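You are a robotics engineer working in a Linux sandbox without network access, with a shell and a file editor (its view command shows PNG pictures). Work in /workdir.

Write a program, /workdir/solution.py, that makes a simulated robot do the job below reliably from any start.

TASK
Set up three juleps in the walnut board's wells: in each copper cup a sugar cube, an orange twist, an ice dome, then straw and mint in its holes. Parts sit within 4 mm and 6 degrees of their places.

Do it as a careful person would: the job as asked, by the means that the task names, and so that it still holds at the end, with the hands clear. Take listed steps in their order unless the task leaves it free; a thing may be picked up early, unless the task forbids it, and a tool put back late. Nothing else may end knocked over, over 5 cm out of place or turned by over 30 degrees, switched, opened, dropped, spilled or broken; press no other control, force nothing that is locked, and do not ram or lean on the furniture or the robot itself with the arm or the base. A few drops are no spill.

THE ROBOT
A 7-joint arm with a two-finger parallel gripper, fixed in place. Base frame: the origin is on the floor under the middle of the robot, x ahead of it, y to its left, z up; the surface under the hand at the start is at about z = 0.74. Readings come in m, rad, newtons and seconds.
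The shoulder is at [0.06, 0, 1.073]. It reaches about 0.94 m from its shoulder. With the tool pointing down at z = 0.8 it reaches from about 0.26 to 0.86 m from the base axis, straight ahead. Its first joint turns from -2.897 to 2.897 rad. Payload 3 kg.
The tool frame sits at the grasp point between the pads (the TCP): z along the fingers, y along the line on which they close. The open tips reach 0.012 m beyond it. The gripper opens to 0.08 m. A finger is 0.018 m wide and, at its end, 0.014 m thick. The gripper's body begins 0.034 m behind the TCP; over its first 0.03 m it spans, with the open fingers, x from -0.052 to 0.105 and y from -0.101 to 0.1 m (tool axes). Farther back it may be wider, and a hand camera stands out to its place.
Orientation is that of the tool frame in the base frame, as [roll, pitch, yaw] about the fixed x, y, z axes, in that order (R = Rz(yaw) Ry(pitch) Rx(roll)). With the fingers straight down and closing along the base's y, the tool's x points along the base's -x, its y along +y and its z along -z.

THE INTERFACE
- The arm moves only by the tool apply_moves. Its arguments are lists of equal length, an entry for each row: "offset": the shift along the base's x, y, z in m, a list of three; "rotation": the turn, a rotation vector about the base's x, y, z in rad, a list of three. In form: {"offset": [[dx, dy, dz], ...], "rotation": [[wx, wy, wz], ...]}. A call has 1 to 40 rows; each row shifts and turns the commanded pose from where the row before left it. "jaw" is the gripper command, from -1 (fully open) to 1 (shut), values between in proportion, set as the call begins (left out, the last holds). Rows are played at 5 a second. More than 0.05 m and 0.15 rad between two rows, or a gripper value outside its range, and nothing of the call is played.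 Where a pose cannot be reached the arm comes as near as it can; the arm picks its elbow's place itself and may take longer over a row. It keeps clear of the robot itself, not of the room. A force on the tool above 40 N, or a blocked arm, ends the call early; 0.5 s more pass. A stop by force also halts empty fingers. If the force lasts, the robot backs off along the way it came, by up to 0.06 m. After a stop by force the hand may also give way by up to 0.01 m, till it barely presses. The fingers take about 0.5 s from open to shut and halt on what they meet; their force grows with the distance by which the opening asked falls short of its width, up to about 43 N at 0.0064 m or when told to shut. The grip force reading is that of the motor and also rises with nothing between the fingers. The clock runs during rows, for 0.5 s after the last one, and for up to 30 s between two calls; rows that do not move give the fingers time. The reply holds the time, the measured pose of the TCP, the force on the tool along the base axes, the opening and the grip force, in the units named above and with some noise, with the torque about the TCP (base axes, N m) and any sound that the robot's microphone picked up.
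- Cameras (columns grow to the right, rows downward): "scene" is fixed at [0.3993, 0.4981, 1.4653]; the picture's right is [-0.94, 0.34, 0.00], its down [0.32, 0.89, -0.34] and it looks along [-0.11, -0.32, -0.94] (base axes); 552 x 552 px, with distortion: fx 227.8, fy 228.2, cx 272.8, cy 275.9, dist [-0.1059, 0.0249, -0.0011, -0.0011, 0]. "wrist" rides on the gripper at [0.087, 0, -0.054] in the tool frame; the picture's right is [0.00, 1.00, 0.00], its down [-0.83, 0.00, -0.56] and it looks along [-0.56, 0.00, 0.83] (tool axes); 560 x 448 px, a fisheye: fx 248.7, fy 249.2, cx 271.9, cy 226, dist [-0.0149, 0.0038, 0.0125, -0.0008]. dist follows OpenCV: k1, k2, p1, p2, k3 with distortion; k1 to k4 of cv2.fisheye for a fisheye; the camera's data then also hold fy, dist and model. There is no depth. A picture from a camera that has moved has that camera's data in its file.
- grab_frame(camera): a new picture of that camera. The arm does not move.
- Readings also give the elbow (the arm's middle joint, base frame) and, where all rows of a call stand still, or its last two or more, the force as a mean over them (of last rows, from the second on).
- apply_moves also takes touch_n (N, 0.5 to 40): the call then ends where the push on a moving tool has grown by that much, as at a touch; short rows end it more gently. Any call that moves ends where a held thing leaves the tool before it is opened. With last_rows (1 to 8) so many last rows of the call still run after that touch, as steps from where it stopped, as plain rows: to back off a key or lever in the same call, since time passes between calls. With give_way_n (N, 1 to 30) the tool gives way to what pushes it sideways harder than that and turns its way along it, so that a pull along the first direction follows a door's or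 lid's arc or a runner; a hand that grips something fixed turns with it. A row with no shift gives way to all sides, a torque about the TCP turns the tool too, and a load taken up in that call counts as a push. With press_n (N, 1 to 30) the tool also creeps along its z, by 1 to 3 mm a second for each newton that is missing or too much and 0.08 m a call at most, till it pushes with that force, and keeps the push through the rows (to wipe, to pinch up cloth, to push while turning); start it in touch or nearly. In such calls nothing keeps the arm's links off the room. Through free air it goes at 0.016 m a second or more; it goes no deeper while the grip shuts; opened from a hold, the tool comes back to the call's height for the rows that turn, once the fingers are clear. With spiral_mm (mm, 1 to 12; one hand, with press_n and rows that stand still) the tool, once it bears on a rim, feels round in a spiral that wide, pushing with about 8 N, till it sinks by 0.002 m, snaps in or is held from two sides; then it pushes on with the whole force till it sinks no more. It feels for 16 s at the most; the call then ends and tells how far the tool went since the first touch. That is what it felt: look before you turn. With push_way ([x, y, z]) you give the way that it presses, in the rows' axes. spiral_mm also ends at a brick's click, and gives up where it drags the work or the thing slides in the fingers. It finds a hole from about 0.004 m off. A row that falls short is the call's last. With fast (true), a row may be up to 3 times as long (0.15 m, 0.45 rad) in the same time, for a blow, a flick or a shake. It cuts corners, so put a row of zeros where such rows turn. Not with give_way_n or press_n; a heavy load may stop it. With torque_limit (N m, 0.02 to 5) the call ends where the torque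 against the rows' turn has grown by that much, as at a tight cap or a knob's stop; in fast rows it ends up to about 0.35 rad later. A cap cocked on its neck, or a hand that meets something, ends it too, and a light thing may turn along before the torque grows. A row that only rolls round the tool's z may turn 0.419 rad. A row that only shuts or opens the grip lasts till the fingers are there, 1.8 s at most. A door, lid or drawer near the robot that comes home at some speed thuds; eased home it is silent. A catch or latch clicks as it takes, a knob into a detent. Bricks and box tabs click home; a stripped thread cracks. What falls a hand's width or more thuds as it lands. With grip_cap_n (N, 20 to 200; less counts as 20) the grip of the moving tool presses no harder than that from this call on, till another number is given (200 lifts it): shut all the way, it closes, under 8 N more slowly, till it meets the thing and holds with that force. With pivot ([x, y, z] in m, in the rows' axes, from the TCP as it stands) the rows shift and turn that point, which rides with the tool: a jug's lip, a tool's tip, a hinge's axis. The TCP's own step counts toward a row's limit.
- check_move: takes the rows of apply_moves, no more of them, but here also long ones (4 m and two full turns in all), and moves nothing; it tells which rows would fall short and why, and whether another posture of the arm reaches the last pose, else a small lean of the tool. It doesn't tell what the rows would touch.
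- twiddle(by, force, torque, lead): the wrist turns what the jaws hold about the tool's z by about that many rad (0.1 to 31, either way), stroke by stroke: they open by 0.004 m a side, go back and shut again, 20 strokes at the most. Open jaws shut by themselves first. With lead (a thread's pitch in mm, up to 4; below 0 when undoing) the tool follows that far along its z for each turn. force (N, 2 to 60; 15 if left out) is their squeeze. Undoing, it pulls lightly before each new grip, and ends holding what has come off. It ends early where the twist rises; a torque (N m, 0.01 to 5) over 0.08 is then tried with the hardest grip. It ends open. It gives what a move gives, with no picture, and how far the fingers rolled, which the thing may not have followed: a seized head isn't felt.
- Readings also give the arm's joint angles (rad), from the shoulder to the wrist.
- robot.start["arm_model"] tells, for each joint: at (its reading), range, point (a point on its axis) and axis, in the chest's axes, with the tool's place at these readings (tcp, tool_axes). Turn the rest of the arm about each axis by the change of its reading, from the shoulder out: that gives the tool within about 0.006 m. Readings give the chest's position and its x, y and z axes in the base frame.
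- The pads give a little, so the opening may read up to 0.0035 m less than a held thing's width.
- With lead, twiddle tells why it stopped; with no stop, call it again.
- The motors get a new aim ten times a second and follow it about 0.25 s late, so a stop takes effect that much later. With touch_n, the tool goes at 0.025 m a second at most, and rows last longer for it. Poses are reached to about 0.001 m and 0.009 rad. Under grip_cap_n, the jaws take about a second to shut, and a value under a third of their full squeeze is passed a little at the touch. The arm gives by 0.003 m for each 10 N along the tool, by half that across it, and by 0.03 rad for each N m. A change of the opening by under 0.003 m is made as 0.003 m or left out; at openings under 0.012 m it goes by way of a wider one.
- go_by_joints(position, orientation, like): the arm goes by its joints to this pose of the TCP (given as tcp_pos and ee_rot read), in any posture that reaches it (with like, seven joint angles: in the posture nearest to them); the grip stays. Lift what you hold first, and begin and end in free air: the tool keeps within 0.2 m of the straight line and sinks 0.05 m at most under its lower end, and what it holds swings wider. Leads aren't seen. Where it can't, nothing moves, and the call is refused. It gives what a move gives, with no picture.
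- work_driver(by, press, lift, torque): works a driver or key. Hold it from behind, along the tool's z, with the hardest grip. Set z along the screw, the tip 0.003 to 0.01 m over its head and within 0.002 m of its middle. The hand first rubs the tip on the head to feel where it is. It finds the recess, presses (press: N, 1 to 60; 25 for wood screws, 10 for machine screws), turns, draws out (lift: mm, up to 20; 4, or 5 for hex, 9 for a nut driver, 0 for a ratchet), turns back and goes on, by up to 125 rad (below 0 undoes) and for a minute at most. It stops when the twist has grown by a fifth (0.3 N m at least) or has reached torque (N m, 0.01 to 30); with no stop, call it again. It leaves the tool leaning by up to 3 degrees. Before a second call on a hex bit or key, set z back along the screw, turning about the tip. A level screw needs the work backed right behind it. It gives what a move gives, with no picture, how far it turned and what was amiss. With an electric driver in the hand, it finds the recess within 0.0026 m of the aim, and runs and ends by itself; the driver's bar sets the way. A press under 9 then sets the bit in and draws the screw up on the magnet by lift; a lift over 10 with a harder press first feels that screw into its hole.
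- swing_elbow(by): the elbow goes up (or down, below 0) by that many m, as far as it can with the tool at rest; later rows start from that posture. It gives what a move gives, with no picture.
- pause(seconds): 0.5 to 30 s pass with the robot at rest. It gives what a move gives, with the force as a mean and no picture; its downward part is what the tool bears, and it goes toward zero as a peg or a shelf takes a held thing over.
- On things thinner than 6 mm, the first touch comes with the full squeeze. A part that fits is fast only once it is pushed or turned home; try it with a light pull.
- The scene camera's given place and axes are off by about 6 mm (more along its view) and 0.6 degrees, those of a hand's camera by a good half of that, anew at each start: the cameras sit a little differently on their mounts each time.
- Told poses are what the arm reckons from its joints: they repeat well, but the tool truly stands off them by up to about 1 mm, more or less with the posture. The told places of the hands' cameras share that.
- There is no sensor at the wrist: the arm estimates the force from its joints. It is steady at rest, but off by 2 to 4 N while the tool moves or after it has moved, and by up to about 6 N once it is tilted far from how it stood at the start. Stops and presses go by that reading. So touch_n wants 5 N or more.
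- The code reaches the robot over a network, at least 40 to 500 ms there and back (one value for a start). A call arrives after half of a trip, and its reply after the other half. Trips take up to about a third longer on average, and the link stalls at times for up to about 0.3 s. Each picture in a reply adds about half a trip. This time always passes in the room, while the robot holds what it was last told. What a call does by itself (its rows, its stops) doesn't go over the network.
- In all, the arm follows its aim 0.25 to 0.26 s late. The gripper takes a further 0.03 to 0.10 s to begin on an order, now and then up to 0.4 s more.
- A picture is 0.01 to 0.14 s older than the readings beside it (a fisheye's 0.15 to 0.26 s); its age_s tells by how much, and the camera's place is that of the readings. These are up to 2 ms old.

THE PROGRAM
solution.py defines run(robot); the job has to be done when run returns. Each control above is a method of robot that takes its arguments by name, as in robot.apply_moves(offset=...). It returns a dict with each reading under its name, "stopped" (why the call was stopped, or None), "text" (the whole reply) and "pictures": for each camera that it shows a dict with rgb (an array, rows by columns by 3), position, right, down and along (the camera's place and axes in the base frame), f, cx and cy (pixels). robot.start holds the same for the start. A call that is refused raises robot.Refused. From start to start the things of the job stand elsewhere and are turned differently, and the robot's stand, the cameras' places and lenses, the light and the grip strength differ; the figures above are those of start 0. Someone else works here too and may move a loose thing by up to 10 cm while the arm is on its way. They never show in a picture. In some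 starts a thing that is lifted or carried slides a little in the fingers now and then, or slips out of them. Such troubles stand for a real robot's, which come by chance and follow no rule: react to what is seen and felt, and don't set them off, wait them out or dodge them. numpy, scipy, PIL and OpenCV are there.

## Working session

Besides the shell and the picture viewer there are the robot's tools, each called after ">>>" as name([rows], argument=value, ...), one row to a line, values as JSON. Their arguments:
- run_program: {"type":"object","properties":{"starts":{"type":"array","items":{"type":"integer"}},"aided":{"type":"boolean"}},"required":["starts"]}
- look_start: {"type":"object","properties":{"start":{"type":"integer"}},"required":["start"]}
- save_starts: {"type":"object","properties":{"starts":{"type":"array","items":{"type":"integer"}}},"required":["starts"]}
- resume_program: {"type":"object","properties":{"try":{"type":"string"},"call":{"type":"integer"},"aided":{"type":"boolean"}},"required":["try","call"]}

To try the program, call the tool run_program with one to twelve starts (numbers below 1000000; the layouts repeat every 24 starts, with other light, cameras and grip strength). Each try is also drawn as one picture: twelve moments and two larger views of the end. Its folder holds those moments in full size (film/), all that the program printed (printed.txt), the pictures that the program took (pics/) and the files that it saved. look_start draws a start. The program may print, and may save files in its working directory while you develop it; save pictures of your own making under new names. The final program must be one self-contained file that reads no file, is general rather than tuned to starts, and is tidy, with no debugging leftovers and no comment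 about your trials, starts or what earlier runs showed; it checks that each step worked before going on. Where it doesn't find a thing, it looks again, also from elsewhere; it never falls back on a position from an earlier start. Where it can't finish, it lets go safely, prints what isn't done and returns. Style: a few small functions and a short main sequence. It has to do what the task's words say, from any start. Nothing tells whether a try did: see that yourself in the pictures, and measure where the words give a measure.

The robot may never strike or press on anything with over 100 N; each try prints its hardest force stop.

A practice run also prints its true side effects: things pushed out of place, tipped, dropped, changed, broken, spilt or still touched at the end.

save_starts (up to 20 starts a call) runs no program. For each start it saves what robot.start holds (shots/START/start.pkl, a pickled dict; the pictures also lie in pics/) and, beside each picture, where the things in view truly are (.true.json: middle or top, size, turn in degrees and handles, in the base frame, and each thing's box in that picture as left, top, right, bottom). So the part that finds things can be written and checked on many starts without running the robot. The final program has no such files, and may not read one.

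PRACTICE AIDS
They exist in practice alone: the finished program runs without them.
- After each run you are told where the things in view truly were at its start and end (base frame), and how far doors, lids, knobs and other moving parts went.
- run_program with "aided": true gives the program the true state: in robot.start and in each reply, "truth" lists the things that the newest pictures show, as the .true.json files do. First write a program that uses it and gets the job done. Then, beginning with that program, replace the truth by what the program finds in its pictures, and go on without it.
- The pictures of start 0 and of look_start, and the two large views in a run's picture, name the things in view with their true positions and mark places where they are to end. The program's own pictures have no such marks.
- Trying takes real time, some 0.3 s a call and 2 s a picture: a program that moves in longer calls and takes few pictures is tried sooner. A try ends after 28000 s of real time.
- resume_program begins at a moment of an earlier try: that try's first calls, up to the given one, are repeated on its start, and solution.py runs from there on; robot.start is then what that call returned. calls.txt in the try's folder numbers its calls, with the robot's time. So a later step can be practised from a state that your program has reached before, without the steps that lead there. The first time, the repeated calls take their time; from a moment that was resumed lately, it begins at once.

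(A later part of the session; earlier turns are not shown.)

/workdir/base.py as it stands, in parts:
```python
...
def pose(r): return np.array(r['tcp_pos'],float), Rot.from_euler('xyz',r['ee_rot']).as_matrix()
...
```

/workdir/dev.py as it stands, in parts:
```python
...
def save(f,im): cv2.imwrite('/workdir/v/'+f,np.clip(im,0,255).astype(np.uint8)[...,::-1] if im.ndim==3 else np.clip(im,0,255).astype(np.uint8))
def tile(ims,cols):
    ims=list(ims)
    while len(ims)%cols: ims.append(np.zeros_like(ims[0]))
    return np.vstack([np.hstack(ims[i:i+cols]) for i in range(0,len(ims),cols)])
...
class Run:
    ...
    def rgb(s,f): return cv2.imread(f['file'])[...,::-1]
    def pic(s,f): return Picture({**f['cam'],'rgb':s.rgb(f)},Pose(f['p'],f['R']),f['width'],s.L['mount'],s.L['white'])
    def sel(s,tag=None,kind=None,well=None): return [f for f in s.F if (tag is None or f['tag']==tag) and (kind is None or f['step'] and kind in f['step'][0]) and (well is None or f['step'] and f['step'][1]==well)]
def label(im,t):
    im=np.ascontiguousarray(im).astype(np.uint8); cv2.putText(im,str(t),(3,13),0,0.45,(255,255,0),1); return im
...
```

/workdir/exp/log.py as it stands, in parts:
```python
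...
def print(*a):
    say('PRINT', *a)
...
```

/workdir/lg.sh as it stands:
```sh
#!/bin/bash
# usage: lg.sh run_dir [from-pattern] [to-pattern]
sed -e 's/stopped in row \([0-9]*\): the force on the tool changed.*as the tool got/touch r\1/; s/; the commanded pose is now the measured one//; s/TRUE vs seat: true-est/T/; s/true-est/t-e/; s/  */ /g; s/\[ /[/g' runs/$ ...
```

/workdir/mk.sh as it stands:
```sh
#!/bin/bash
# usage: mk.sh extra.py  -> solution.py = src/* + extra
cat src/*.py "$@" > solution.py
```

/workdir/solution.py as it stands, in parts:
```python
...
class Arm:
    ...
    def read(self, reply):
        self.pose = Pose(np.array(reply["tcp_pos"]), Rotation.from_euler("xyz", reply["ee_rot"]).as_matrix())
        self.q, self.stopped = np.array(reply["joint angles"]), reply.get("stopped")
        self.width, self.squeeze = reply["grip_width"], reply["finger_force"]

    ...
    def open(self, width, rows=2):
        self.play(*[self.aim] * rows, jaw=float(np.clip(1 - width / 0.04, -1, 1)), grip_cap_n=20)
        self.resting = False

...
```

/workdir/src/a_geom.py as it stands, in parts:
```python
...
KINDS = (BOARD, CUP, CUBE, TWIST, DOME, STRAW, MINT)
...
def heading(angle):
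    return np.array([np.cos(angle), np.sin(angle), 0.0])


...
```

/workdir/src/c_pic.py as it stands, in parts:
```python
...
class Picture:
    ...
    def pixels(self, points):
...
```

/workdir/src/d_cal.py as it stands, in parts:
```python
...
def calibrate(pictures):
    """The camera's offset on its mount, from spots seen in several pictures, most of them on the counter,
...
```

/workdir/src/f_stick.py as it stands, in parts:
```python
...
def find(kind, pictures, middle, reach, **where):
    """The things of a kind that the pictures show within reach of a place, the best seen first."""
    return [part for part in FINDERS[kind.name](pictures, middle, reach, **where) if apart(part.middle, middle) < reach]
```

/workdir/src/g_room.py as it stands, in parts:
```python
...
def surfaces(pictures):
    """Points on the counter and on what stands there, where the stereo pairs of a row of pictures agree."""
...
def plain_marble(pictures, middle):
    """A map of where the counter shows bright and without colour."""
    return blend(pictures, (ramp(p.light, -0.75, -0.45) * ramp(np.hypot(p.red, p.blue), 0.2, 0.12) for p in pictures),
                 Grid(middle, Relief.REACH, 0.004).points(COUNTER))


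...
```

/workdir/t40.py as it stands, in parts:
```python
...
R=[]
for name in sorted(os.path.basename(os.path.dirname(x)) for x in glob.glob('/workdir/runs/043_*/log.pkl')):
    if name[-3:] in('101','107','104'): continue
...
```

```bash
cd /workdir; cat > t50.py <<'E'
from dev import *
ims=[]
for s in (107,111,100,105):
    r=Run(f'043_start{s}')
    F=r.sel(kind='twist',well=2)
    print(s,[f['tag'] for f in F])
    for f in F:
        if f['tag'] in('fetch/look_closely','fetch','inspect','drop_in'):
            p=r.pic(f); T=[t for t in f['truth'] if 'twist' in t['name']]
            if not T: continue
            t=min(T,key=lambda t:np.linalg.norm(np.array(t['centre'])-f['p']))
            u=p.pixels(np.array(t['centre'])); d=np.linalg.norm(p.place-t['centre']); k=120/(0.022*249/d)/1
            M=np.array([[k,0,100-k*u[0]],[0,k,100-k*u[1]]])*[[0.8,0.8,1],[0.8,0.8,1]]; M[:,2]=100-M[0,0]*u
            im=cv2.warpAffine(r.rgb(f),M,(200,200),flags=cv2.INTER_CUBIC)
            ims.append(label(im,f"{s} {f['tag'][-8:]}"))
    while len(ims)%10: ims.append(np.zeros((200,200,3),np.uint8))
save('tw.png',tile(ims,10))
E
python3 t50.py
```

```text
107 ['fetch/look_closely', 'fetch/look_closely', 'fetch/look_closely', 'fetch', 'fetch/take/grip', 'fetch', 'drop_in', 'drop_in', 'inspect', 'inspect', 'inspect']
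111 ['fetch/look_closely', 'fetch/look_closely', 'fetch/look_closely', 'fetch', 'fetch/take/grip', 'fetch', 'drop_in', 'drop_in', 'inspect', 'inspect', 'inspect']
100 ['fetch/look_closely', 'fetch/look_closely', 'fetch/look_closely', 'fetch', 'fetch/take/grip', 'fetch', 'drop_in', 'drop_in', 'inspect', 'inspect', 'inspect']
105 ['fetch/look_closely', 'fetch/look_closely', 'fetch/look_closely', 'fetch', 'fetch/take/grip', 'fetch', 'drop_in', 'drop_in', 'inspect', 'inspect', 'inspect']
```

View /workdir/v/tw.png

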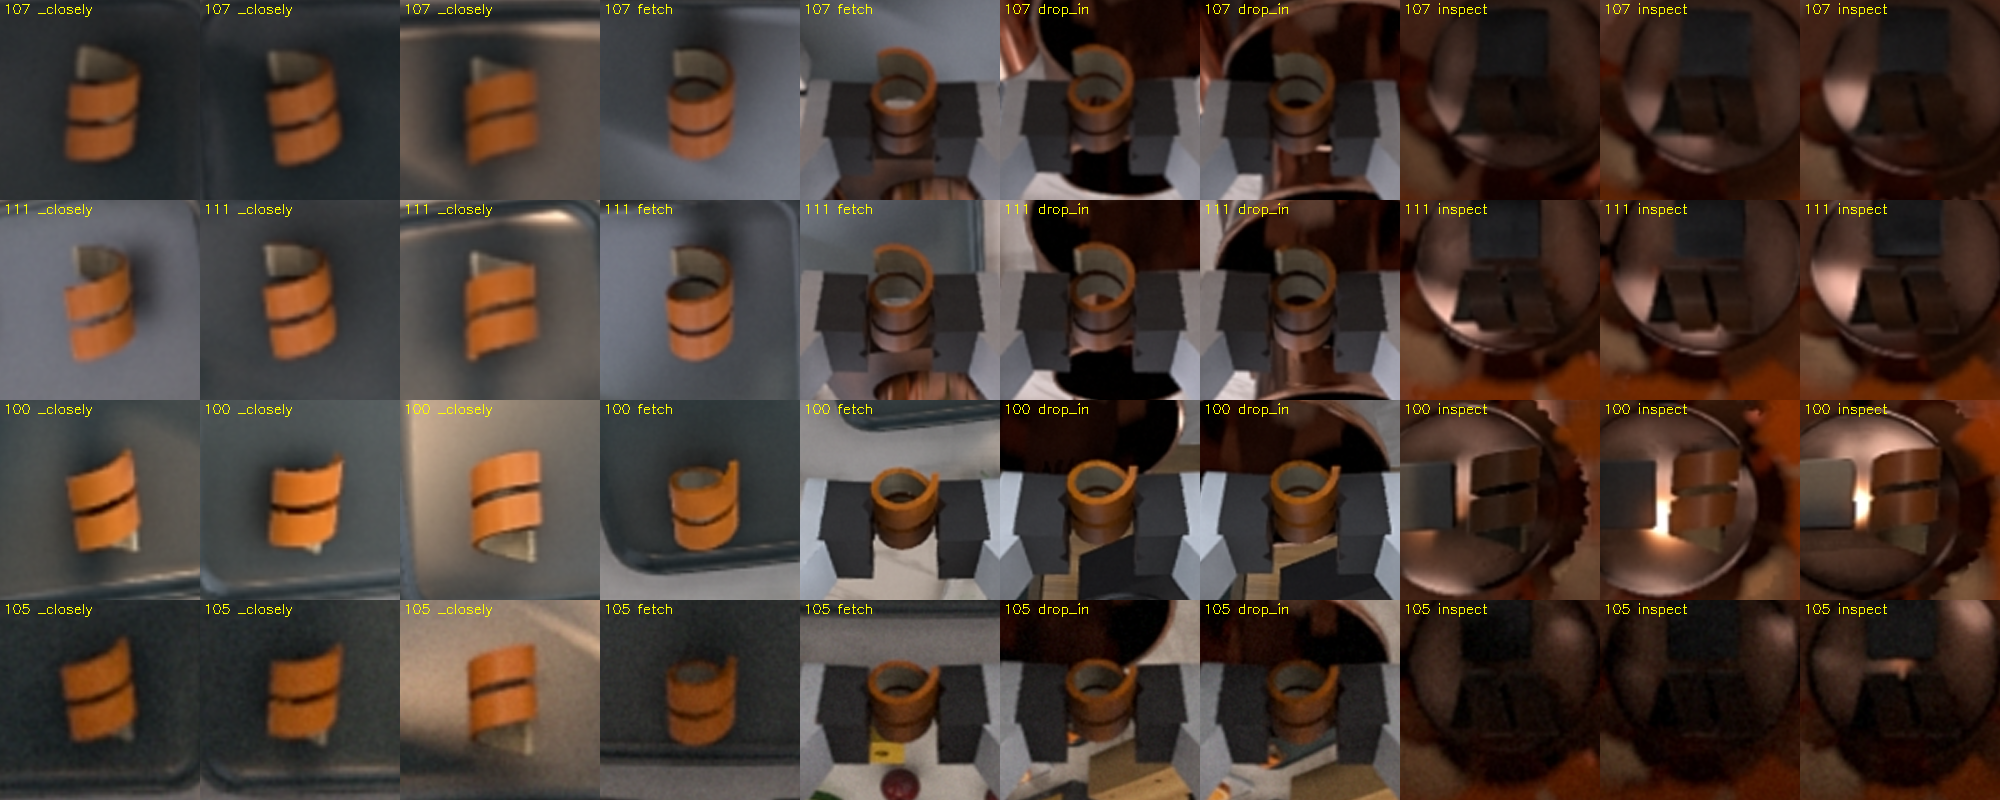

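```bash
cd /workdir; for s in 100 102 103 104; do echo "=== $s"; ./lg.sh 043_start$s | awk '/FIT/{m=($0~/mint/)} m' | grep -v -E "CALL swing|settle|  level |held |fit_held" | awk '{k=$0; sub(/^[0-9]+ +/,"",k); if(!(k in seen) || k~/FIT|inspect/){print}; seen[k]=1}' | cut -c1-150 | head -42; done
```

```text
=== 100
1086  FIT mint stalk 2
1086  plan [402. 441.4 749.5] 1.5 tilt 1.10
1086  plan [470.1 583.1 780.8] inf
1086  plan [427.7 737.6 750.1] inf
1095  close t-e [-0.8 0.9 -0. ] yaw 5 tilt 83
1132  inspect mint stalk 2 T [3.3 -0.3 0. ] yaw 7 tilt 6 | seen foot [-0.7 -4.2 0. ] mid [-3.3 2.3 -0.4] yaw -4.4 tilt 6.4 q 1.00
1169  inspect mint stalk 2 T [1.3 1.7 0. ] yaw 7 tilt 6 | seen foot [2.4 -0.8 0. ] mid [-3.7 0.1 -0.3] yaw -4.6 tilt 5.6 q 1.00
1308  FIT mint stalk 1
1308  plan [470.1 583.1 780.8] 11.0 tilt 1.10
1308  PRINT there is no room to lay a mint stalk out
1308  PRINT not done: the mint stalk of julep 2
1308  PRINT not done: the straw of julep 1
1308  PRINT not done: the mint stalk of julep 1
1310  END real 2226
=== 102
799  FIT mint stalk 2
799  plan [468.3 49. 748.2] 0.7 tilt 0.75
799  plan [790. 44.8 757.2] inf
799  plan [864.5 -60.7 807.2] 3.0 tilt 1.10
809  close t-e [-0.6 1.1 0.3] yaw -0 tilt 83
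853  inspect mint stalk 2 T [2. 4. 0.1] yaw 1 tilt 8 | seen foot [3.7 3. 0. ] mid [-2.2 -3. -0.6] yaw -1.4 tilt 7.8 q 1.00
869  STOP stand_up/thread_in touch r1 [1.9, 2.1, 2.5] [0.3627, 0.1836, 0.9866]
906  inspect mint stalk 2 T [3. -2. 0.1] yaw 2 tilt 8 | seen foot [1.9 -3.5 0. ] mid [-3.8 2.3 -0.5] yaw -0.8 tilt 7.6 q 1.00
946  inspect mint stalk 2 T [3. -0. 0.1] yaw 2 tilt 6 | seen foot [2.2 0. 0. ] mid [-3.5 0.7 -0.3] yaw -1.1 tilt 5.3 q 1.00
993  FIT mint stalk 1
1007  about [array([790.4, 44.3, 755.8]), array([865. , -61.4, 802.2])]
1007  PRINT a mint stalk isn't where it was
1007  plan [790.4 44.3 755.8] inf
1007  plan [865. -61.4 802.2] 4.9 tilt 0.75
1014  close t-e [0.4 1.2 1.3] yaw -3 tilt 17
1053  inspect mint stalk 1 T [3.5 -2.5 0.3] yaw 6 tilt 8 | seen foot [1.8 -3.3 0. ] mid [-3.9 2.7 -0.5] yaw -1.2 tilt 7.6 q 1.00
1071  STOP stand_up/thread_in touch r1 [2.4, 2.1, 0.8] [0.4485, 0.1865, 0.986]
1082  STOP stand_up/thread_in touch r2 [2.9, 0.7, 0.9] [0.4485, 0.1859, 0.9321]
1088  PRINT the arm was stopped on its way
1097  STOP recover/put_back/thread_in touch r1 [2.7, 2.2, 1.6] [0.4481, 0.1853, 0.986]
1108  STOP recover/put_back/thread_in touch r2 [3.0, 3.1, 2.4] [0.4479, 0.1867, 0.9319]
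1124  inspect mint stalk 1 T [-2.5 1.5 0.3] yaw -7 tilt 5 | seen foot [-3.2 1.2 0. ] mid [2.4 -0.2 -0.3] yaw -1.4 tilt 5.3 q 0.99
1169  FIT mint stalk 0
1169  PRINT a mint stalk is out of reach
1169  PRINT not done: the mint stalk of julep 1
1173  END real 2036
=== 103
922  FIT mint stalk 2
922  plan [484.8 -68.4 748.2] 4.2 tilt 1.45
922  plan [756.9 81.2 751. ] 2.8 tilt 1.30
922  plan [663.9 33.1 748.2] 8.8 tilt 1.45
929  close t-e [0.7 1.4 1. ] yaw 3 tilt 81
965  CALL go_by_joints time_s: 1311.0 tcp_pos: [0.5075, 0.1423, 1.0904] ee_rot: [3.047, 0.185, -2.362] contact_force: [0.7,
971  inspect mint stalk 2 T [-3.5 -2.4 0.6] yaw 7 tilt 7 | seen foot [-2.5 -2.9 0. ] mid [3.3 2.6 -0.5] yaw -1.5 tilt 7.4 q 1.00
971  PRINT there is no room to stand a mint stalk up
982  inspect mint stalk 2 T [-3.5 -2.4 0.6] yaw 7 tilt 7 | seen foot [-2.5 -3.2 0. ] mid [3.1 2.7 -0.5] yaw -1.5 tilt 7.5 q 0.99
992  CALL go_by_joints time_s: 1372.7 tcp_pos: [0.5082, 0.1408, 1.0903] ee_rot: [-3.141, 0.297, -0.774] contact_force: [0.5
996  inspect mint stalk 2 T [-3.5 -2.4 0.6] yaw 7 tilt 7 | seen foot [-2.4 -3.1 0. ] mid [3.3 2.6 -0.5] yaw -1.5 tilt 7.4 q 1.00
1007  inspect mint stalk 2 T [-3.5 -2.4 0.6] yaw 7 tilt 7 | seen foot [-2.4 -3.1 0. ] mid [3.3 2.6 -0.5] yaw -1.5 tilt 7.4 q 0.99
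1017  CALL go_by_joints time_s: 1429.9 tcp_pos: [0.5085, 0.1403, 1.0899] ee_rot: [-3.14, 0.302, -0.771] contact_force: [0.7,
1021  inspect mint stalk 2 T [-3.5 -2.4 0.6] yaw 7 tilt 7 | seen foot [-2.4 -3.3 0. ] mid [3.2 2.5 -0.5] yaw -1.5 tilt 7.4 q 1.00
1032  inspect mint stalk 2 T [-3.5 -2.4 0.6] yaw 7 tilt 7 | seen foot [-2.1 -3.3 0. ] mid [3.3 2.5 -0.5] yaw -1.5 tilt 7.3 q 1.00
1042  CALL go_by_joints time_s: 1487.1 tcp_pos: [0.5082, 0.1411, 1.0896] ee_rot: [3.141, 0.299, -0.771] contact_force: [0.1,
1046  inspect mint stalk 2 T [-3.5 -2.4 0.6] yaw 7 tilt 7 | seen foot [-2.5 -3.3 0. ] mid [3.1 2.5 -0.5] yaw -1.5 tilt 7.4 q 1.00
1057  inspect mint stalk 2 T [-3.5 -2.4 0.6] yaw 7 tilt 7 | seen foot [-2.2 -3.2 0. ] mid [3.3 2.6 -0.5] yaw -1.5 tilt 7.4 q 0.99
1067  CALL go_by_joints time_s: 1544.3 tcp_pos: [0.5084, 0.1402, 1.09] ee_rot: [-3.14, 0.295, -0.768] contact_force: [0.5, -
1071  inspect mint stalk 2 T [-3.5 -2.4 0.6] yaw 7 tilt 7 | seen foot [-2.2 -3.3 0. ] mid [3.4 2.5 -0.5] yaw -1.5 tilt 7.5 q 1.00
1082  inspect mint stalk 2 T [-3.5 -2.4 0.6] yaw 7 tilt 7 | seen foot [-2.8 -2.6 0. ] mid [3.2 2.8 -0.5] yaw -1.5 tilt 7.5 q 1.00
1092  CALL go_by_joints time_s: 1601.5 tcp_pos: [0.5084, 0.1405, 1.0901] ee_rot: [-3.141, 0.298, -0.766] contact_force: [2.0
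1096  inspect mint stalk 2 T [-3.5 -2.4 0.6] yaw 7 tilt 7 | seen foot [-2.3 -3.1 0. ] mid [3.3 2.6 -0.5] yaw -1.5 tilt 7.3 q 1.00
1107  inspect mint stalk 2 T [-3.5 -2.4 0.6] yaw 7 tilt 7 | seen foot [-2.3 -3.1 0. ] mid [3.2 2.6 -0.5] yaw -1.5 tilt 7.3 q 0.99
1117  CALL go_by_joints time_s: 1658.7 tcp_pos: [0.5083, 0.1404, 1.0903] ee_rot: [-3.138, 0.304, -0.77] contact_force: [1.8,
1121  inspect mint stalk 2 T [-3.5 -2.4 0.6] yaw 7 tilt 7 | seen foot [-2.2 -3.1 0. ] mid [3.3 2.5 -0.5] yaw -1.5 tilt 7.3 q 1.00
1121  PRINT not done: the mint stalk of julep 3
1194  FIT mint stalk 1
1194  plan [484.8 -68.4 748.2] 6.3 tilt 1.45
1201  close t-e [0.7 0.3 1. ] yaw 0 tilt 83
1205  STOP lay_out/fetch/take touch r1 [-0.8, -0.7, 0.1] [0.4909, -0.0247, 0.7617]
1207  PRINT the fingers met something beside a mint stalk
1207  plan [484.3 -69.3 748. ] 11.8 tilt 1.45
1214  close t-e [0.4 0.4 0.7] yaw 0 tilt 83
1218  STOP lay_out/fetch/take touch r1 [-0.3, -0.3, 2.2] [0.4899, -0.0234, 0.7615]
1220  plan [484.6 -69.4 748.3] 14.7 tilt 1.45
1229  close t-e [0.4 1.6 1.1] yaw 0 tilt 83
1236  STOP lay_out/fetch/take touch r2 [0.3, 0.0, -1.7] [0.4886, -0.0272, 0.7632]
1238  plan [484.6 -70.6 747.9] inf
1245  close t-e [-0.2 1.1 0.1] yaw 0 tilt 83
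1270  laid out
1270  plan [384.5 -190.8 750. ] 1.1 tilt 0.90
=== 104
637  FIT mint stalk 2
637  plan [430. -152.8 750.1] 4.1 tilt 1.45
637  plan [768.8 192.4 750.3] inf
637  plan [766.8 -36.3 750.9] 1.6 tilt 1.10
644  close t-e [-0.7 229.2 -1.8] yaw 1 tilt 83
651  STOP fetch/take touch r2 [-1.1, 0.0, 2.2] [0.7374, 0.0007, 0.7651]
653  PRINT the fingers met something beside a mint stalk
653  plan [767.7 -38.2 750.8] 4.6 tilt 1.10
660  close t-e [0.5 -1.1 -2. ] yaw 0 tilt 83
676  STOP lay_out/set_down touch r2 [-0.3, 1.9, 1.8] [0.4068, -0.283, 0.7596]
685  laid out
685  plan [422.3 -328.6 750.7] 0.7 tilt 0.75
692  close t-e [1.4 -0.9 -1.4] yaw 1 tilt 83
696  CALL go_by_joints time_s: 1017.9 tcp_pos: [0.4344, -0.2843, 1.09] ee_rot: [3.136, -0.695, -1.252] contact_force: [1.4,
730  inspect mint stalk 2 T [2.8 -4.8 -2.4] yaw 1 tilt 7 | seen foot [-2.2 2.2 0. ] mid [3.7 -3.9 -0.6] yaw -3.7 tilt 7.8 q 1.00
772  inspect mint stalk 2 T [-2.2 -0.8 -1.4] yaw 1 tilt 3 | seen foot [0.4 -0.7 0. ] mid [-2.8 -0.3 -0.1] yaw -3.9 tilt 3.0 q 1.00
845  FIT mint stalk 1
845  plan [767.7 -38.2 750.8] 5.0 tilt 1.10
851  CALL go_by_joints time_s: 1274.1 tcp_pos: [0.5299, 0.0082, 1.0901] ee_rot: [-3.14, -0.152, -0.786] contact_force: [0.0
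855  close t-e [-0.9 229.2 -2.4] yaw 1 tilt 83
862  STOP lay_out/fetch/take touch r1 [-0.1, -0.3, 1.5] [0.7379, 0.0014, 0.7651]
864  plan [767.9 -38.2 751.4] 5.0 tilt 1.10
872  close t-e [-1.6 229.7 -1.7] yaw 1 tilt 83
880  STOP lay_out/fetch/take touch r2 [0.9, -0.3, 3.7] [0.7397, -0.0003, 0.7646]
882  plan [768.6 -38.7 750.7] 5.0 tilt 1.10
891  close t-e [-1.1 0.1 -1.9] yaw -5 tilt 83
904  STOP lay_out/set_down touch r2 [-0.1, 1.4, 0.9] [0.4193, -0.2817, 0.7601]
913  plan [419.6 -329.7 750.5] 5.7 tilt 0.75
913  plan [421.8 -308.8 787.2] inf
920  close t-e [-0.7 -1.6 -2.2] yaw -5 tilt 83
946  CALL go_by_joints time_s: 1472.5 tcp_pos: [0.3967, 0.3279, 1.0898] ee_rot: [-3.1, -0.005, 1.133] contact_force: [0.9,
952  plan [354.1 315.4 750.5] 1.0 tilt 0.75
959  close t-e [-0.4 -0.2 -2. ] yaw -6 tilt 83
1007  inspect mint stalk 1 T [-2.2 0.4 -1.1] yaw 3 tilt 6 | seen foot [3.9 -0.7 0. ] mid [-2. 0.1 -0.3] yaw -3.4 tilt 5.5 q 1.00
1049  CALL go_by_joints time_s: 1633.3 tcp_pos: [0.5299, 0.0248, 1.0902] ee_rot: [-3.14, 0.3, -0.976] contact_force: [-0.4,
1053  inspect mint stalk 1 T [-2.2 -0.6 -1.1] yaw 4 tilt 6 | seen foot [4.3 -0. 0. ] mid [-2.1 -0.9 -0.3] yaw -3.4 tilt 5.9 q 1.00
1097  inspect mint stalk 1 T [-3.2 -2.6 -1.1] yaw 5 tilt 6 | seen foot [0.5 2.9 0. ] mid [-2.9 -3.1 -0.4] yaw -3.6 tilt 6.4 q 1.00
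1135  CALL go_by_joints time_s: 1770.5 tcp_pos: [0.5296, 0.0245, 1.0899] ee_rot: [-3.141, 0.299, -0.977] contact_force: [0.2
1139  inspect mint stalk 1 T [-4.2 -1.6 -1.1] yaw 6 tilt 8 | seen foot [2.2 3.5 0. ] mid [-3.4 -2.5 -0.5] yaw -3.7 tilt 7.6 q 1.00
1175  CALL go_by_joints time_s: 1833.6 tcp_pos: [0.5295, 0.0273, 1.0901] ee_rot: [-3.14, 0.304, 2.162] contact_force: [-0.2,
1182  CALL go_by_joints time_s: 1850.8 tcp_pos: [0.5293, 0.025, 1.0897] ee_rot: [3.14, 0.296, -0.981] contact_force: [0.9, 0
1186  inspect mint stalk 1 T [2.8 -2.6 -1.1] yaw 7 tilt 7 | seen foot [-2.2 3.7 0. ] mid [3.3 -2.1 -0.5] yaw -3.2 tilt 7.4 q 1.00
```

```bash
cd /workdir; cat t29.py; ls data | tr '\n' ' '; ls -d runs/*/log.pkl | sed 's/runs\///; s/\/log.pkl//' | tr '\n' ' '
```

```text
from dev import *
for s in map(int,sys.argv[1:]):
    d,parts=scene(s); o,n=d['o'],d['n']; K=Kinematics(d['start']); t=time.time()
    rel=Relief(d['points'],d['plain'],parts,o,heading(n)); pl=Planner(K,rel)
    board=parts[0].face(n-np.pi/2); loose=[p for p in parts[1:] if p.kind is not BOARD]; placed=[]; J=[{} for _ in range(3)]; txt=''
    for kind,ks in [(k,(2,1,0)) for k in KINDS[1:5]]+[(kd,(k,)) for k in (2,1,0) for kd in (STRAW,MINT)]:
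        txt+=' '+kind.name.split()[-1][:5]
        for k in ks:
            host={CUP.name:board,STRAW.name:J[k].get(DOME.name),MINT.name:J[k].get(DOME.name)}.get(kind.name) or J[k][CUP.name]
            seat=Pose(host.foot+board.pose.R@(np.array(kind.seat)+(kind is CUP)*np.array([(k-1)*WELL_PITCH,0,0])),board.pose.R)
            opts=[]
            for p in loose:
                if p.kind is kind:
                    if kind.turns in(2,4): p.face(n-np.pi/2)
                    others=[board]+[q for q in loose+placed if q is not p]
                    opts.append((*pl.grasp(p,seat,others,[q for q in others if q is not host or kind in (CUP,STRAW,MINT)]),p))
            if not opts: txt+=' -'; continue
            c,g,spin,p=min(opts,key=lambda x:x[0]); loose.remove(p)
            txt+=' %.1f'%c
            if g is not None and abs(g.R[2,0])>0.01: txt+='(%.1f)'%np.arcsin(-g.R[2,0])
            if kind is MINT and c>3.5: rel.stand([board]+loose+placed); txt+='[%.1f]'%pl.best(crown_grasps(p),0.042)[0]
            p.pose=seat; placed.append(p); J[k][kind.name]=p
    print(s,'%.0fs'%(time.time()-t),txt)
mounts.pkl s0.pkl s1.pkl s10.pkl s11.pkl s12.pkl s13.pkl s14.pkl s15.pkl s16.pkl s17.pkl s18.pkl s19.pkl s2.pkl s20.pkl s21.pkl s22.pkl s23.pkl s3.pkl s4.pkl s5.pkl s51.pkl s57.pkl s6.pkl s64.pkl s7.pkl s70.pkl s8.pkl s9.pkl scene72.pkl scene73.pkl scene74.pkl scene78.pkl scene79.pkl scene82.pkl 028_start48 039_start72 039_start73 039_start74 039_start76 039_start78 039_start79 039_start81 039_start82 043_start100 043_start101 043_start102 043_start103 043_start104 043_start105 043_start106 043_start107 043_start108 043_start109 043_start110 043_start111 
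```

```bash
cd /workdir; cat > exp/sv.py <<'E'

def fit(counter, kind, well):
    return True
E
./mk.sh exp/log.py exp/sv.py; python3 -c "import ast;ast.parse(open('solution.py').read())"
```

```text
(no output)
```

>>> run_program(starts=[3,16,17,18,19,20,21,22,23], aided=true)

```text
start 3: the program ran to its end; ended at 114 s after 80 calls; force stops 0; side effects: none; picture: runs/046_start3/film.png
truly, at the start (base frame, m): walnut serving board middle [0.522, 0.43, 0.751], turned -46.0 degrees; copper julep cup middle [0.37, 0.58, 0.787], turned 157.0 degrees; white sugar cube middle [0.646, 0.272, 0.751], turned -49.0 degrees; orange twist middle [0.677, 0.237, 0.751], turned -55.0 degrees; crushed ice dome middle [0.53, 0.579, 0.784], turned -43.0 degrees; black paper straw middle [0.812, 0.428, 0.808], turned -51.0 degrees; mint stalk middle [0.684, 0.58, 0.749], turned -104.0 degrees; copper julep cup middle [0.382, 0.378, 0.787], turned -136.0 degrees; white sugar cube middle [0.682, 0.303, 0.751], turned -42.0 degrees; orange twist middle [0.712, 0.268, 0.751], turned -49.0 degrees; crushed ice dome middle [0.594, 0.519, 0.784], turned -43.0 degrees; black paper straw middle [0.844, 0.389, 0.808], turned -51.0 degrees; mint stalk middle [0.487, 0.282, 0.749], turned 0.0 degrees; copper julep cup middle [0.474, 0.717, 0.787], turned -16.0 degrees; white sugar cube middle [0.717, 0.334, 0.751], turned -35.0 degrees; orange twist middle [0.748, 0.299, 0.751], turned -43.0 degrees
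truly, at the end (base frame, m): walnut serving board middle [0.522, 0.43, 0.751], turned -46.0 degrees; copper julep cup middle [0.37, 0.58, 0.787], turned 157.0 degrees; white sugar cube middle [0.646, 0.272, 0.751], turned -49.0 degrees; orange twist middle [0.677, 0.237, 0.751], turned -55.0 degrees; crushed ice dome middle [0.53, 0.579, 0.784], turned -43.0 degrees; black paper straw middle [0.812, 0.428, 0.808], turned -51.0 degrees; mint stalk middle [0.684, 0.58, 0.749], turned -104.0 degrees; copper julep cup middle [0.382, 0.378, 0.787], turned -136.0 degrees; white sugar cube middle [0.682, 0.303, 0.751], turned -42.0 degrees; orange twist middle [0.712, 0.268, 0.751], turned -49.0 degrees; crushed ice dome middle [0.594, 0.519, 0.784], turned -43.0 degrees; black paper straw middle [0.844, 0.389, 0.808], turned -51.0 degrees; mint stalk middle [0.487, 0.282, 0.749], turned 0.0 degrees; copper julep cup middle [0.474, 0.717, 0.787], turned -16.0 degrees; white sugar cube middle [0.717, 0.334, 0.751], turned -35.0 degrees; orange twist middle [0.748, 0.299, 0.751], turned -43.0 degrees

start 16: the program ran to its end; ended at 112 s after 78 calls; force stops 0; side effects: none; picture: runs/046_start16/film.png
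truly, at the start (base frame, m): walnut serving board middle [0.459, 0.296, 0.751], turned 13.0 degrees; copper julep cup middle [0.539, 0.426, 0.787], turned 94.0 degrees; white sugar cube middle [0.428, 0.16, 0.751], turned -122.0 degrees; orange twist middle [0.404, 0.121, 0.751], turned -128.0 degrees; crushed ice dome middle [0.68, 0.373, 0.784], turned -90.0 degrees; black paper straw middle [0.765, 0.111, 0.808], turned -88.0 degrees; mint stalk middle [0.397, -0.01, 0.749], turned -106.0 degrees; copper julep cup middle [0.416, 0.438, 0.787], turned 51.0 degrees; white sugar cube middle [0.468, 0.134, 0.751], turned -115.0 degrees; orange twist middle [0.443, 0.096, 0.751], turned -122.0 degrees; crushed ice dome middle [0.68, 0.285, 0.784], turned -90.0 degrees; black paper straw middle [0.768, 0.061, 0.808], turned -88.0 degrees; mint stalk middle [0.788, 0.222, 0.763], turned -3.0 degrees; copper julep cup middle [0.664, 0.493, 0.787], turned -36.0 degrees; white sugar cube middle [0.508, 0.109, 0.751], turned -108.0 degrees; orange twist middle [0.483, 0.07, 0.751], turned -116.0 degrees
truly, at the end (base frame, m): walnut serving board middle [0.459, 0.296, 0.751], turned 13.0 degrees; copper julep cup middle [0.539, 0.426, 0.787], turned 94.0 degrees; white sugar cube middle [0.428, 0.16, 0.751], turned -122.0 degrees; orange twist middle [0.404, 0.121, 0.751], turned -128.0 degrees; crushed ice dome middle [0.68, 0.373, 0.784], turned -90.0 degrees; black paper straw middle [0.765, 0.111, 0.808], turned -88.0 degrees; mint stalk middle [0.397, -0.01, 0.749], turned -106.0 degrees; copper julep cup middle [0.416, 0.438, 0.787], turned 51.0 degrees; white sugar cube middle [0.468, 0.134, 0.751], turned -115.0 degrees; orange twist middle [0.443, 0.096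, 0.751], turned -122.0 degrees; crushed ice dome middle [0.68, 0.285, 0.784], turned -90.0 degrees; black paper straw middle [0.768, 0.061, 0.808], turned -88.0 degrees; mint stalk middle [0.788, 0.222, 0.763], turned -3.0 degrees; copper julep cup middle [0.664, 0.493, 0.787], turned -36.0 degrees; white sugar cube middle [0.508, 0.109, 0.751], turned -108.0 degrees; orange twist middle [0.483, 0.07, 0.751], turned -116.0 degrees

start 17: the program ran to its end; ended at 125 s after 78 calls; force stops 0; side effects: none; picture: runs/046_start17/film.png
truly, at the start (base frame, m): walnut serving board middle [0.56, 0.12, 0.751], turned -90.0 degrees; copper julep cup middle [0.612, 0.33, 0.787], turned -146.0 degrees; white sugar cube middle [0.484, -0.078, 0.751], turned -96.0 degrees; orange twist middle [0.479, -0.124, 0.751], turned -102.0 degrees; crushed ice dome middle [0.68, 0.223, 0.784], turned -90.0 degrees; black paper straw middle [0.776, -0.057, 0.808], turned -85.0 degrees; mint stalk middle [0.436, 0.128, 0.749], turned -136.0 degrees; copper julep cup middle [0.779, 0.131, 0.787], turned -84.0 degrees; white sugar cube middle [0.53, -0.084, 0.751], turned -89.0 degrees; orange twist middle [0.525, -0.129, 0.751], turned -96.0 degrees; crushed ice dome middle [0.68, 0.135, 0.784], turned -90.0 degrees; black paper straw middle [0.78, -0.107, 0.808], turned -85.0 degrees; mint stalk middle [0.788, 0.234, 0.749], turned 28.0 degrees; copper julep cup middle [0.717, 0.347, 0.787], turned 100.0 degrees; white sugar cube middle [0.577, -0.089, 0.751], turned -82.0 degrees; orange twist middle [0.572, -0.135, 0.751], turned -90.0 degrees
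truly, at the end (base frame, m): walnut serving board middle [0.56, 0.12, 0.751], turned -90.0 degrees; copper julep cup middle [0.612, 0.33, 0.787], turned -146.0 degrees; white sugar cube middle [0.484, -0.078, 0.751], turned -96.0 degrees; orange twist middle [0.479, -0.124, 0.751], turned -102.0 degrees; crushed ice dome middle [0.68, 0.223, 0.784], turned -90.0 degrees; black paper straw middle [0.776, -0.057, 0.808], turned -85.0 degrees; mint stalk middle [0.436, 0.128, 0.749], turned -136.0 degrees; copper julep cup middle [0.779, 0.131, 0.787], turned -84.0 degrees; white sugar cube middle [0.53, -0.084, 0.751], turned -89.0 degrees; orange twist middle [0.525, -0.129, 0.751], turned -96.0 degrees; crushed ice dome middle [0.68, 0.135, 0.784], turned -90.0 degrees; black paper straw middle [0.78, -0.107, 0.808], turned -85.0 degrees; mint stalk middle [0.788, 0.234, 0.749], turned 28.0 degrees; copper julep cup middle [0.717, 0.347, 0.787], turned 100.0 degrees; white sugar cube middle [0.577, -0.089, 0.751], turned -82.0 degrees; orange twist middle [0.572, -0.135, 0.751], turned -90.0 degrees

start 18: the program ran to its end; ended at 116 s after 80 calls; force stops 0; side effects: none; picture: runs/046_start18/film.png
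truly, at the start (base frame, m): walnut serving board middle [0.55, 0.13, 0.751], turned -93.0 degrees; copper julep cup middle [0.421, 0.214, 0.787], turned 40.0 degrees; white sugar cube middle [0.553, -0.07, 0.751], turned -82.0 degrees; orange twist middle [0.56, -0.115, 0.751], turned -88.0 degrees; crushed ice dome middle [0.68, 0.223, 0.784], turned -90.0 degrees; black paper straw middle [0.77, -0.064, 0.808], turned -84.0 degrees; mint stalk middle [0.412, 0.033, 0.749], turned 12.0 degrees; copper julep cup middle [0.628, 0.338, 0.787], turned 4.0 degrees; white sugar cube middle [0.6, -0.063, 0.751], turned -75.0 degrees; orange twist middle [0.607, -0.108, 0.751], turned -82.0 degrees; crushed ice dome middle [0.68, 0.135, 0.784], turned -90.0 degrees; black paper straw middle [0.775, -0.114, 0.808], turned -84.0 degrees; mint stalk middle [0.627, -0.16, 0.749], turned -83.0 degrees; copper julep cup middle [0.742, 0.36, 0.787], turned 143.0 degrees; white sugar cube middle [0.646, -0.056, 0.751], turned -68.0 degrees; orange twist middle [0.653, -0.102, 0.751], turned -76.0 degrees
truly, at the end (base frame, m): walnut serving board middle [0.55, 0.13, 0.751], turned -93.0 degrees; copper julep cup middle [0.421, 0.214, 0.787], turned 40.0 degrees; white sugar cube middle [0.553, -0.07, 0.751], turned -82.0 degrees; orange twist middle [0.56, -0.115, 0.751], turned -88.0 degrees; crushed ice dome middle [0.68, 0.223, 0.784], turned -90.0 degrees; black paper straw middle [0.77, -0.064, 0.808], turned -84.0 degrees; mint stalk middle [0.412, 0.033, 0.749], turned 12.0 degrees; copper julep cup middle [0.628, 0.338, 0.787], turned 4.0 degrees; white sugar cube middle [0.6, -0.063, 0.751], turned -75.0 degrees; orange twist middle [0.607, -0.108, 0.751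], turned -82.0 degrees; crushed ice dome middle [0.68, 0.135, 0.784], turned -90.0 degrees; black paper straw middle [0.775, -0.114, 0.808], turned -84.0 degrees; mint stalk middle [0.627, -0.16, 0.749], turned -83.0 degrees; copper julep cup middle [0.742, 0.36, 0.787], turned 143.0 degrees; white sugar cube middle [0.646, -0.056, 0.751], turned -68.0 degrees; orange twist middle [0.653, -0.102, 0.751], turned -76.0 degrees

start 19: the program ran to its end; ended at 128 s after 80 calls; force stops 0; side effects: none; picture: runs/046_start19/film.png
truly, at the start (base frame, m): walnut serving board middle [0.462, 0.257, 0.751], turned 0.0 degrees; copper julep cup middle [0.569, 0.497, 0.787], turned 114.0 degrees; white sugar cube middle [0.43, 0.124, 0.751], turned -83.0 degrees; orange twist middle [0.436, 0.079, 0.751], turned -89.0 degrees; crushed ice dome middle [0.678, 0.407, 0.784], turned -92.0 degrees; black paper straw middle [0.762, 0.13, 0.808], turned -88.0 degrees; mint stalk middle [0.752, 0.284, 0.749], turned 175.0 degrees; copper julep cup middle [0.453, 0.427, 0.787], turned 20.0 degrees; white sugar cube middle [0.476, 0.13, 0.751], turned -76.0 degrees; orange twist middle [0.482, 0.085, 0.751], turned -83.0 degrees; crushed ice dome middle [0.675, 0.319, 0.784], turned -92.0 degrees; black paper straw middle [0.764, 0.08, 0.808], turned -88.0 degrees; mint stalk middle [0.796, 0.246, 0.749], turned 154.0 degrees; copper julep cup middle [0.766, 0.547, 0.787], turned -10.0 degrees; white sugar cube middle [0.523, 0.136, 0.751], turned -69.0 degrees; orange twist middle [0.529, 0.091, 0.751], turned -77.0 degrees
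truly, at the end (base frame, m): walnut serving board middle [0.462, 0.257, 0.751], turned 0.0 degrees; copper julep cup middle [0.569, 0.497, 0.787], turned 114.0 degrees; white sugar cube middle [0.43, 0.124, 0.751], turned -83.0 degrees; orange twist middle [0.436, 0.079, 0.751], turned -89.0 degrees; crushed ice dome middle [0.678, 0.407, 0.784], turned -92.0 degrees; black paper straw middle [0.762, 0.13, 0.808], turned -88.0 degrees; mint stalk middle [0.752, 0.284, 0.749], turned 175.0 degrees; copper julep cup middle [0.453, 0.427, 0.787], turned 20.0 degrees; white sugar cube middle [0.476, 0.13, 0.751], turned -76.0 degrees; orange twist middle [0.482, 0.085, 0.751], turned -83.0 degrees; crushed ice dome middle [0.675, 0.319, 0.784], turned -92.0 degrees; black paper straw middle [0.764, 0.08, 0.808], turned -88.0 degrees; mint stalk middle [0.796, 0.246, 0.749], turned 154.0 degrees; copper julep cup middle [0.766, 0.547, 0.787], turned -10.0 degrees; white sugar cube middle [0.523, 0.136, 0.751], turned -69.0 degrees; orange twist middle [0.529, 0.091, 0.751], turned -77.0 degrees

start 20: the program ran to its end; ended at 136 s after 80 calls; force stops 0; side effects: none; picture: runs/046_start20/film.png
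truly, at the start (base frame, m): walnut serving board middle [0.255, 0.532, 0.751], turned 161.0 degrees; copper julep cup middle [0.044, 0.486, 0.787], turned 68.0 degrees; white sugar cube middle [0.453, 0.473, 0.751], turned 3.0 degrees; orange twist middle [0.499, 0.475, 0.751], turned -3.0 degrees; crushed ice dome middle [0.177, 0.68, 0.784], turned 0.0 degrees; black paper straw middle [0.449, 0.748, 0.808], turned 4.0 degrees; mint stalk middle [0.584, 0.439, 0.749], turned 10.0 degrees; copper julep cup middle [0.054, 0.649, 0.787], turned 4.0 degrees; white sugar cube middle [0.451, 0.52, 0.751], turned 10.0 degrees; orange twist middle [0.496, 0.522, 0.751], turned 3.0 degrees; crushed ice dome middle [0.265, 0.68, 0.784], turned 0.0 degrees; black paper straw middle [0.499, 0.751, 0.808], turned 4.0 degrees; mint stalk middle [0.188, 0.774, 0.749], turned 81.0 degrees; copper julep cup middle [0.003, 0.738, 0.787], turned -26.0 degrees; white sugar cube middle [0.448, 0.567, 0.751], turned 17.0 degrees; orange twist middle [0.494, 0.569, 0.751], turned 9.0 degrees
truly, at the end (base frame, m): walnut serving board middle [0.255, 0.532, 0.751], turned 161.0 degrees; copper julep cup middle [0.044, 0.486, 0.787], turned 68.0 degrees; white sugar cube middle [0.453, 0.473, 0.751], turned 3.0 degrees; orange twist middle [0.499, 0.475, 0.751], turned -3.0 degrees; crushed ice dome middle [0.177, 0.68, 0.784], turned 0.0 degrees; black paper straw middle [0.449, 0.748, 0.808], turned 4.0 degrees; mint stalk middle [0.584, 0.439, 0.749], turned 10.0 degrees; copper julep cup middle [0.054, 0.649, 0.787], turned 4.0 degrees; white sugar cube middle [0.451, 0.52, 0.751], turned 10.0 degrees; orange twist middle [0.496, 0.522, 0.751], turned 3.0 degrees; crushed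 ice dome middle [0.265, 0.68, 0.784], turned 0.0 degrees; black paper straw middle [0.499, 0.751, 0.808], turned 4.0 degrees; mint stalk middle [0.188, 0.774, 0.749], turned 81.0 degrees; copper julep cup middle [0.003, 0.738, 0.787], turned -26.0 degrees; white sugar cube middle [0.448, 0.567, 0.751], turned 17.0 degrees; orange twist middle [0.494, 0.569, 0.751], turned 9.0 degrees

start 21: the program ran to its end; ended at 128 s after 78 calls; force stops 0; side effects: none; picture: runs/046_start21/film.png
truly, at the start (base frame, m): walnut serving board middle [0.242, 0.483, 0.751], turned -136.0 degrees; copper julep cup middle [0.075, 0.714, 0.787], turned -167.0 degrees; white sugar cube middle [0.382, 0.447, 0.751], turned -38.0 degrees; orange twist middle [0.419, 0.419, 0.751], turned -44.0 degrees; crushed ice dome middle [0.296, 0.766, 0.784], turned -52.0 degrees; black paper straw middle [0.523, 0.614, 0.808], turned -45.0 degrees; mint stalk middle [0.569, 0.483, 0.749], turned 124.0 degrees; copper julep cup middle [0.144, 0.612, 0.787], turned -55.0 degrees; white sugar cube middle [0.411, 0.484, 0.751], turned -31.0 degrees; orange twist middle [0.447, 0.456, 0.751], turned -38.0 degrees; crushed ice dome middle [0.35, 0.697, 0.784], turned -52.0 degrees; black paper straw middle [0.558, 0.579, 0.808], turned -45.0 degrees; mint stalk middle [0.255, 0.667, 0.749], turned -152.0 degrees; copper julep cup middle [0.226, 0.823, 0.787], turned 46.0 degrees; white sugar cube middle [0.44, 0.521, 0.751], turned -24.0 degrees; orange twist middle [0.476, 0.493, 0.751], turned -32.0 degrees
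truly, at the end (base frame, m): walnut serving board middle [0.242, 0.483, 0.751], turned -136.0 degrees; copper julep cup middle [0.075, 0.714, 0.787], turned -167.0 degrees; white sugar cube middle [0.382, 0.447, 0.751], turned -38.0 degrees; orange twist middle [0.419, 0.419, 0.751], turned -44.0 degrees; crushed ice dome middle [0.296, 0.766, 0.784], turned -52.0 degrees; black paper straw middle [0.523, 0.614, 0.808], turned -45.0 degrees; mint stalk middle [0.569, 0.483, 0.749], turned 124.0 degrees; copper julep cup middle [0.144, 0.612, 0.787], turned -55.0 degrees; white sugar cube middle [0.411, 0.484, 0.751], turned -31.0 degrees; orange twist middle [0.447, 0.456, 0.751], turned -38.0 degrees; crushed ice dome middle [0.35, 0.697, 0.784], turned -52.0 degrees; black paper straw middle [0.558, 0.579, 0.808], turned -45.0 degrees; mint stalk middle [0.255, 0.667, 0.749], turned -152.0 degrees; copper julep cup middle [0.226, 0.823, 0.787], turned 46.0 degrees; white sugar cube middle [0.44, 0.521, 0.751], turned -24.0 degrees; orange twist middle [0.476, 0.493, 0.751], turned -32.0 degrees

start 22: the program ran to its end; ended at 123 s after 80 calls; force stops 0; side effects: none; picture: runs/046_start22/film.png
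truly, at the start (base frame, m): walnut serving board middle [0.443, 0.131, 0.751], turned -10.0 degrees; copper julep cup middle [0.441, 0.283, 0.787], turned 163.0 degrees; white sugar cube middle [0.577, -0.135, 0.751], turned -92.0 degrees; orange twist middle [0.576, -0.181, 0.751], turned -98.0 degrees; crushed ice dome middle [0.678, 0.189, 0.784], turned -89.0 degrees; black paper straw middle [0.793, -0.059, 0.808], turned -91.0 degrees; mint stalk middle [0.504, -0.021, 0.749], turned -16.0 degrees; copper julep cup middle [0.621, 0.285, 0.787], turned 36.0 degrees; white sugar cube middle [0.624, -0.136, 0.751], turned -85.0 degrees; orange twist middle [0.623, -0.182, 0.751], turned -92.0 degrees; crushed ice dome middle [0.679, 0.101, 0.784], turned -89.0 degrees; black paper straw middle [0.792, -0.109, 0.808], turned -91.0 degrees; mint stalk middle [0.762, 0.078, 0.749], turned 29.0 degrees; copper julep cup middle [0.739, 0.335, 0.787], turned -169.0 degrees; white sugar cube middle [0.671, -0.137, 0.751], turned -78.0 degrees; orange twist middle [0.67, -0.183, 0.751], turned -86.0 degrees
truly, at the end (base frame, m): walnut serving board middle [0.443, 0.131, 0.751], turned -10.0 degrees; copper julep cup middle [0.441, 0.283, 0.787], turned 163.0 degrees; white sugar cube middle [0.577, -0.135, 0.751], turned -92.0 degrees; orange twist middle [0.576, -0.181, 0.751], turned -98.0 degrees; crushed ice dome middle [0.678, 0.189, 0.784], turned -89.0 degrees; black paper straw middle [0.793, -0.059, 0.808], turned -91.0 degrees; mint stalk middle [0.504, -0.021, 0.749], turned -16.0 degrees; copper julep cup middle [0.621, 0.285, 0.787], turned 36.0 degrees; white sugar cube middle [0.624, -0.136, 0.751], turned -85.0 degrees; orange twist middle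 [0.623, -0.182, 0.751], turned -92.0 degrees; crushed ice dome middle [0.679, 0.101, 0.784], turned -89.0 degrees; black paper straw middle [0.792, -0.109, 0.808], turned -91.0 degrees; mint stalk middle [0.762, 0.078, 0.749], turned 29.0 degrees; copper julep cup middle [0.739, 0.335, 0.787], turned -169.0 degrees; white sugar cube middle [0.671, -0.137, 0.751], turned -78.0 degrees; orange twist middle [0.67, -0.183, 0.751], turned -86.0 degrees

start 23: the program ran to its end; ended at 139 s after 78 calls; force stops 0; side effects: none; picture: runs/046_start23/film.png
truly, at the start (base frame, m): walnut serving board middle [0.429, 0.045, 0.751], turned -178.0 degrees; copper julep cup middle [0.458, 0.179, 0.787], turned -110.0 degrees; white sugar cube middle [0.557, -0.11, 0.751], turned -97.0 degrees; orange twist middle [0.551, -0.156, 0.751], turned -103.0 degrees; crushed ice dome middle [0.682, 0.176, 0.784], turned -93.0 degrees; black paper straw middle [0.765, -0.117, 0.808], turned -89.0 degrees; mint stalk middle [0.786, 0.133, 0.749], turned -153.0 degrees; copper julep cup middle [0.567, 0.297, 0.787], turned -145.0 degrees; white sugar cube middle [0.603, -0.116, 0.751], turned -90.0 degrees; orange twist middle [0.598, -0.161, 0.751], turned -97.0 degrees; crushed ice dome middle [0.678, 0.088, 0.784], turned -93.0 degrees; black paper straw middle [0.765, -0.167, 0.808], turned -89.0 degrees; mint stalk middle [0.503, -0.1, 0.758], turned -103.0 degrees; copper julep cup middle [0.743, 0.298, 0.787], turned -98.0 degrees; white sugar cube middle [0.65, -0.122, 0.751], turned -83.0 degrees; orange twist middle [0.644, -0.167, 0.751], turned -91.0 degrees
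truly, at the end (base frame, m): walnut serving board middle [0.429, 0.045, 0.751], turned -178.0 degrees; copper julep cup middle [0.458, 0.179, 0.787], turned -110.0 degrees; white sugar cube middle [0.557, -0.11, 0.751], turned -97.0 degrees; orange twist middle [0.551, -0.156, 0.751], turned -103.0 degrees; crushed ice dome middle [0.682, 0.176, 0.784], turned -93.0 degrees; black paper straw middle [0.765, -0.117, 0.808], turned -89.0 degrees; mint stalk middle [0.786, 0.133, 0.749], turned -153.0 degrees; copper julep cup middle [0.567, 0.297, 0.787], turned -145.0 degrees; white sugar cube middle [0.603, -0.116, 0.751], turned -90.0 degrees; orange twist middle [0.598, -0.161, 0.751], turned -97.0 degrees; crushed ice dome middle [0.678, 0.088, 0.784], turned -93.0 degrees; black paper straw middle [0.765, -0.167, 0.808], turned -89.0 degrees; mint stalk middle [0.503, -0.1, 0.758], turned -103.0 degrees; copper julep cup middle [0.743, 0.298, 0.787], turned -98.0 degrees; white sugar cube middle [0.65, -0.122, 0.751], turned -83.0 degrees; orange twist middle [0.644, -0.167, 0.751], turned -91.0 degrees
```

```bash
cd /workdir; cat > t51.py <<'E'
from dev import *
S=[72,73,74,3,100,101,102,103,104,105,106,107,108,109,110,111,16,17,18,19,20,21,22,23]
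for s in S[int(sys.argv[1])::2]:
    t=time.time()
    r=Run(sorted(os.path.basename(os.path.dirname(x)) for x in glob.glob(f'/workdir/runs/*_start{s}/log.pkl'))[-1])
    FF=[f for f in r.F if f['tag']=='survey']
    P0=[r.pic(f) for f in FF[:7]]; r.L['mount']=calibrate(P0)
    P=[r.pic(f) for f in FF][-31:]; o,n=r.L['middle'],r.L['far']; mid=o-0.1*heading(n)-0.03*heading(n+np.pi/2)
    parts=[(k.name,f.pose.p,f.pose.R) for k in KINDS for f in find(k,P,mid,0.45)[:3]]
    pickle.dump(dict(o=o,n=n,parts=parts,points=surfaces(P),plain=plain_marble(P,o),start=r.L['start'],mount=r.L['mount'],run=r.dir),open(f'data/scene{s}.pkl','wb'))
    print(s,len(parts),'%.0f'%(time.time()-t),flush=True)
E
(OMP_NUM_THREADS=1 python3 t51.py 0 & OMP_NUM_THREADS=1 python3 t51.py 1; wait) | tr '\n' ';'
```

```text
73 19 24;72 19 25;74 19 24;3 19 25;100 19 22;101 19 23;102 19 23;103 19 24;104 19 23;105 19 25;106 19 24;107 19 23;108 19 22;109 19 22;110 19 23;111 19 23;16 19 22;17 19 24;18 19 27;19 19 27;20 19 26;21 19 26;22 19 25;23 18 25;
```

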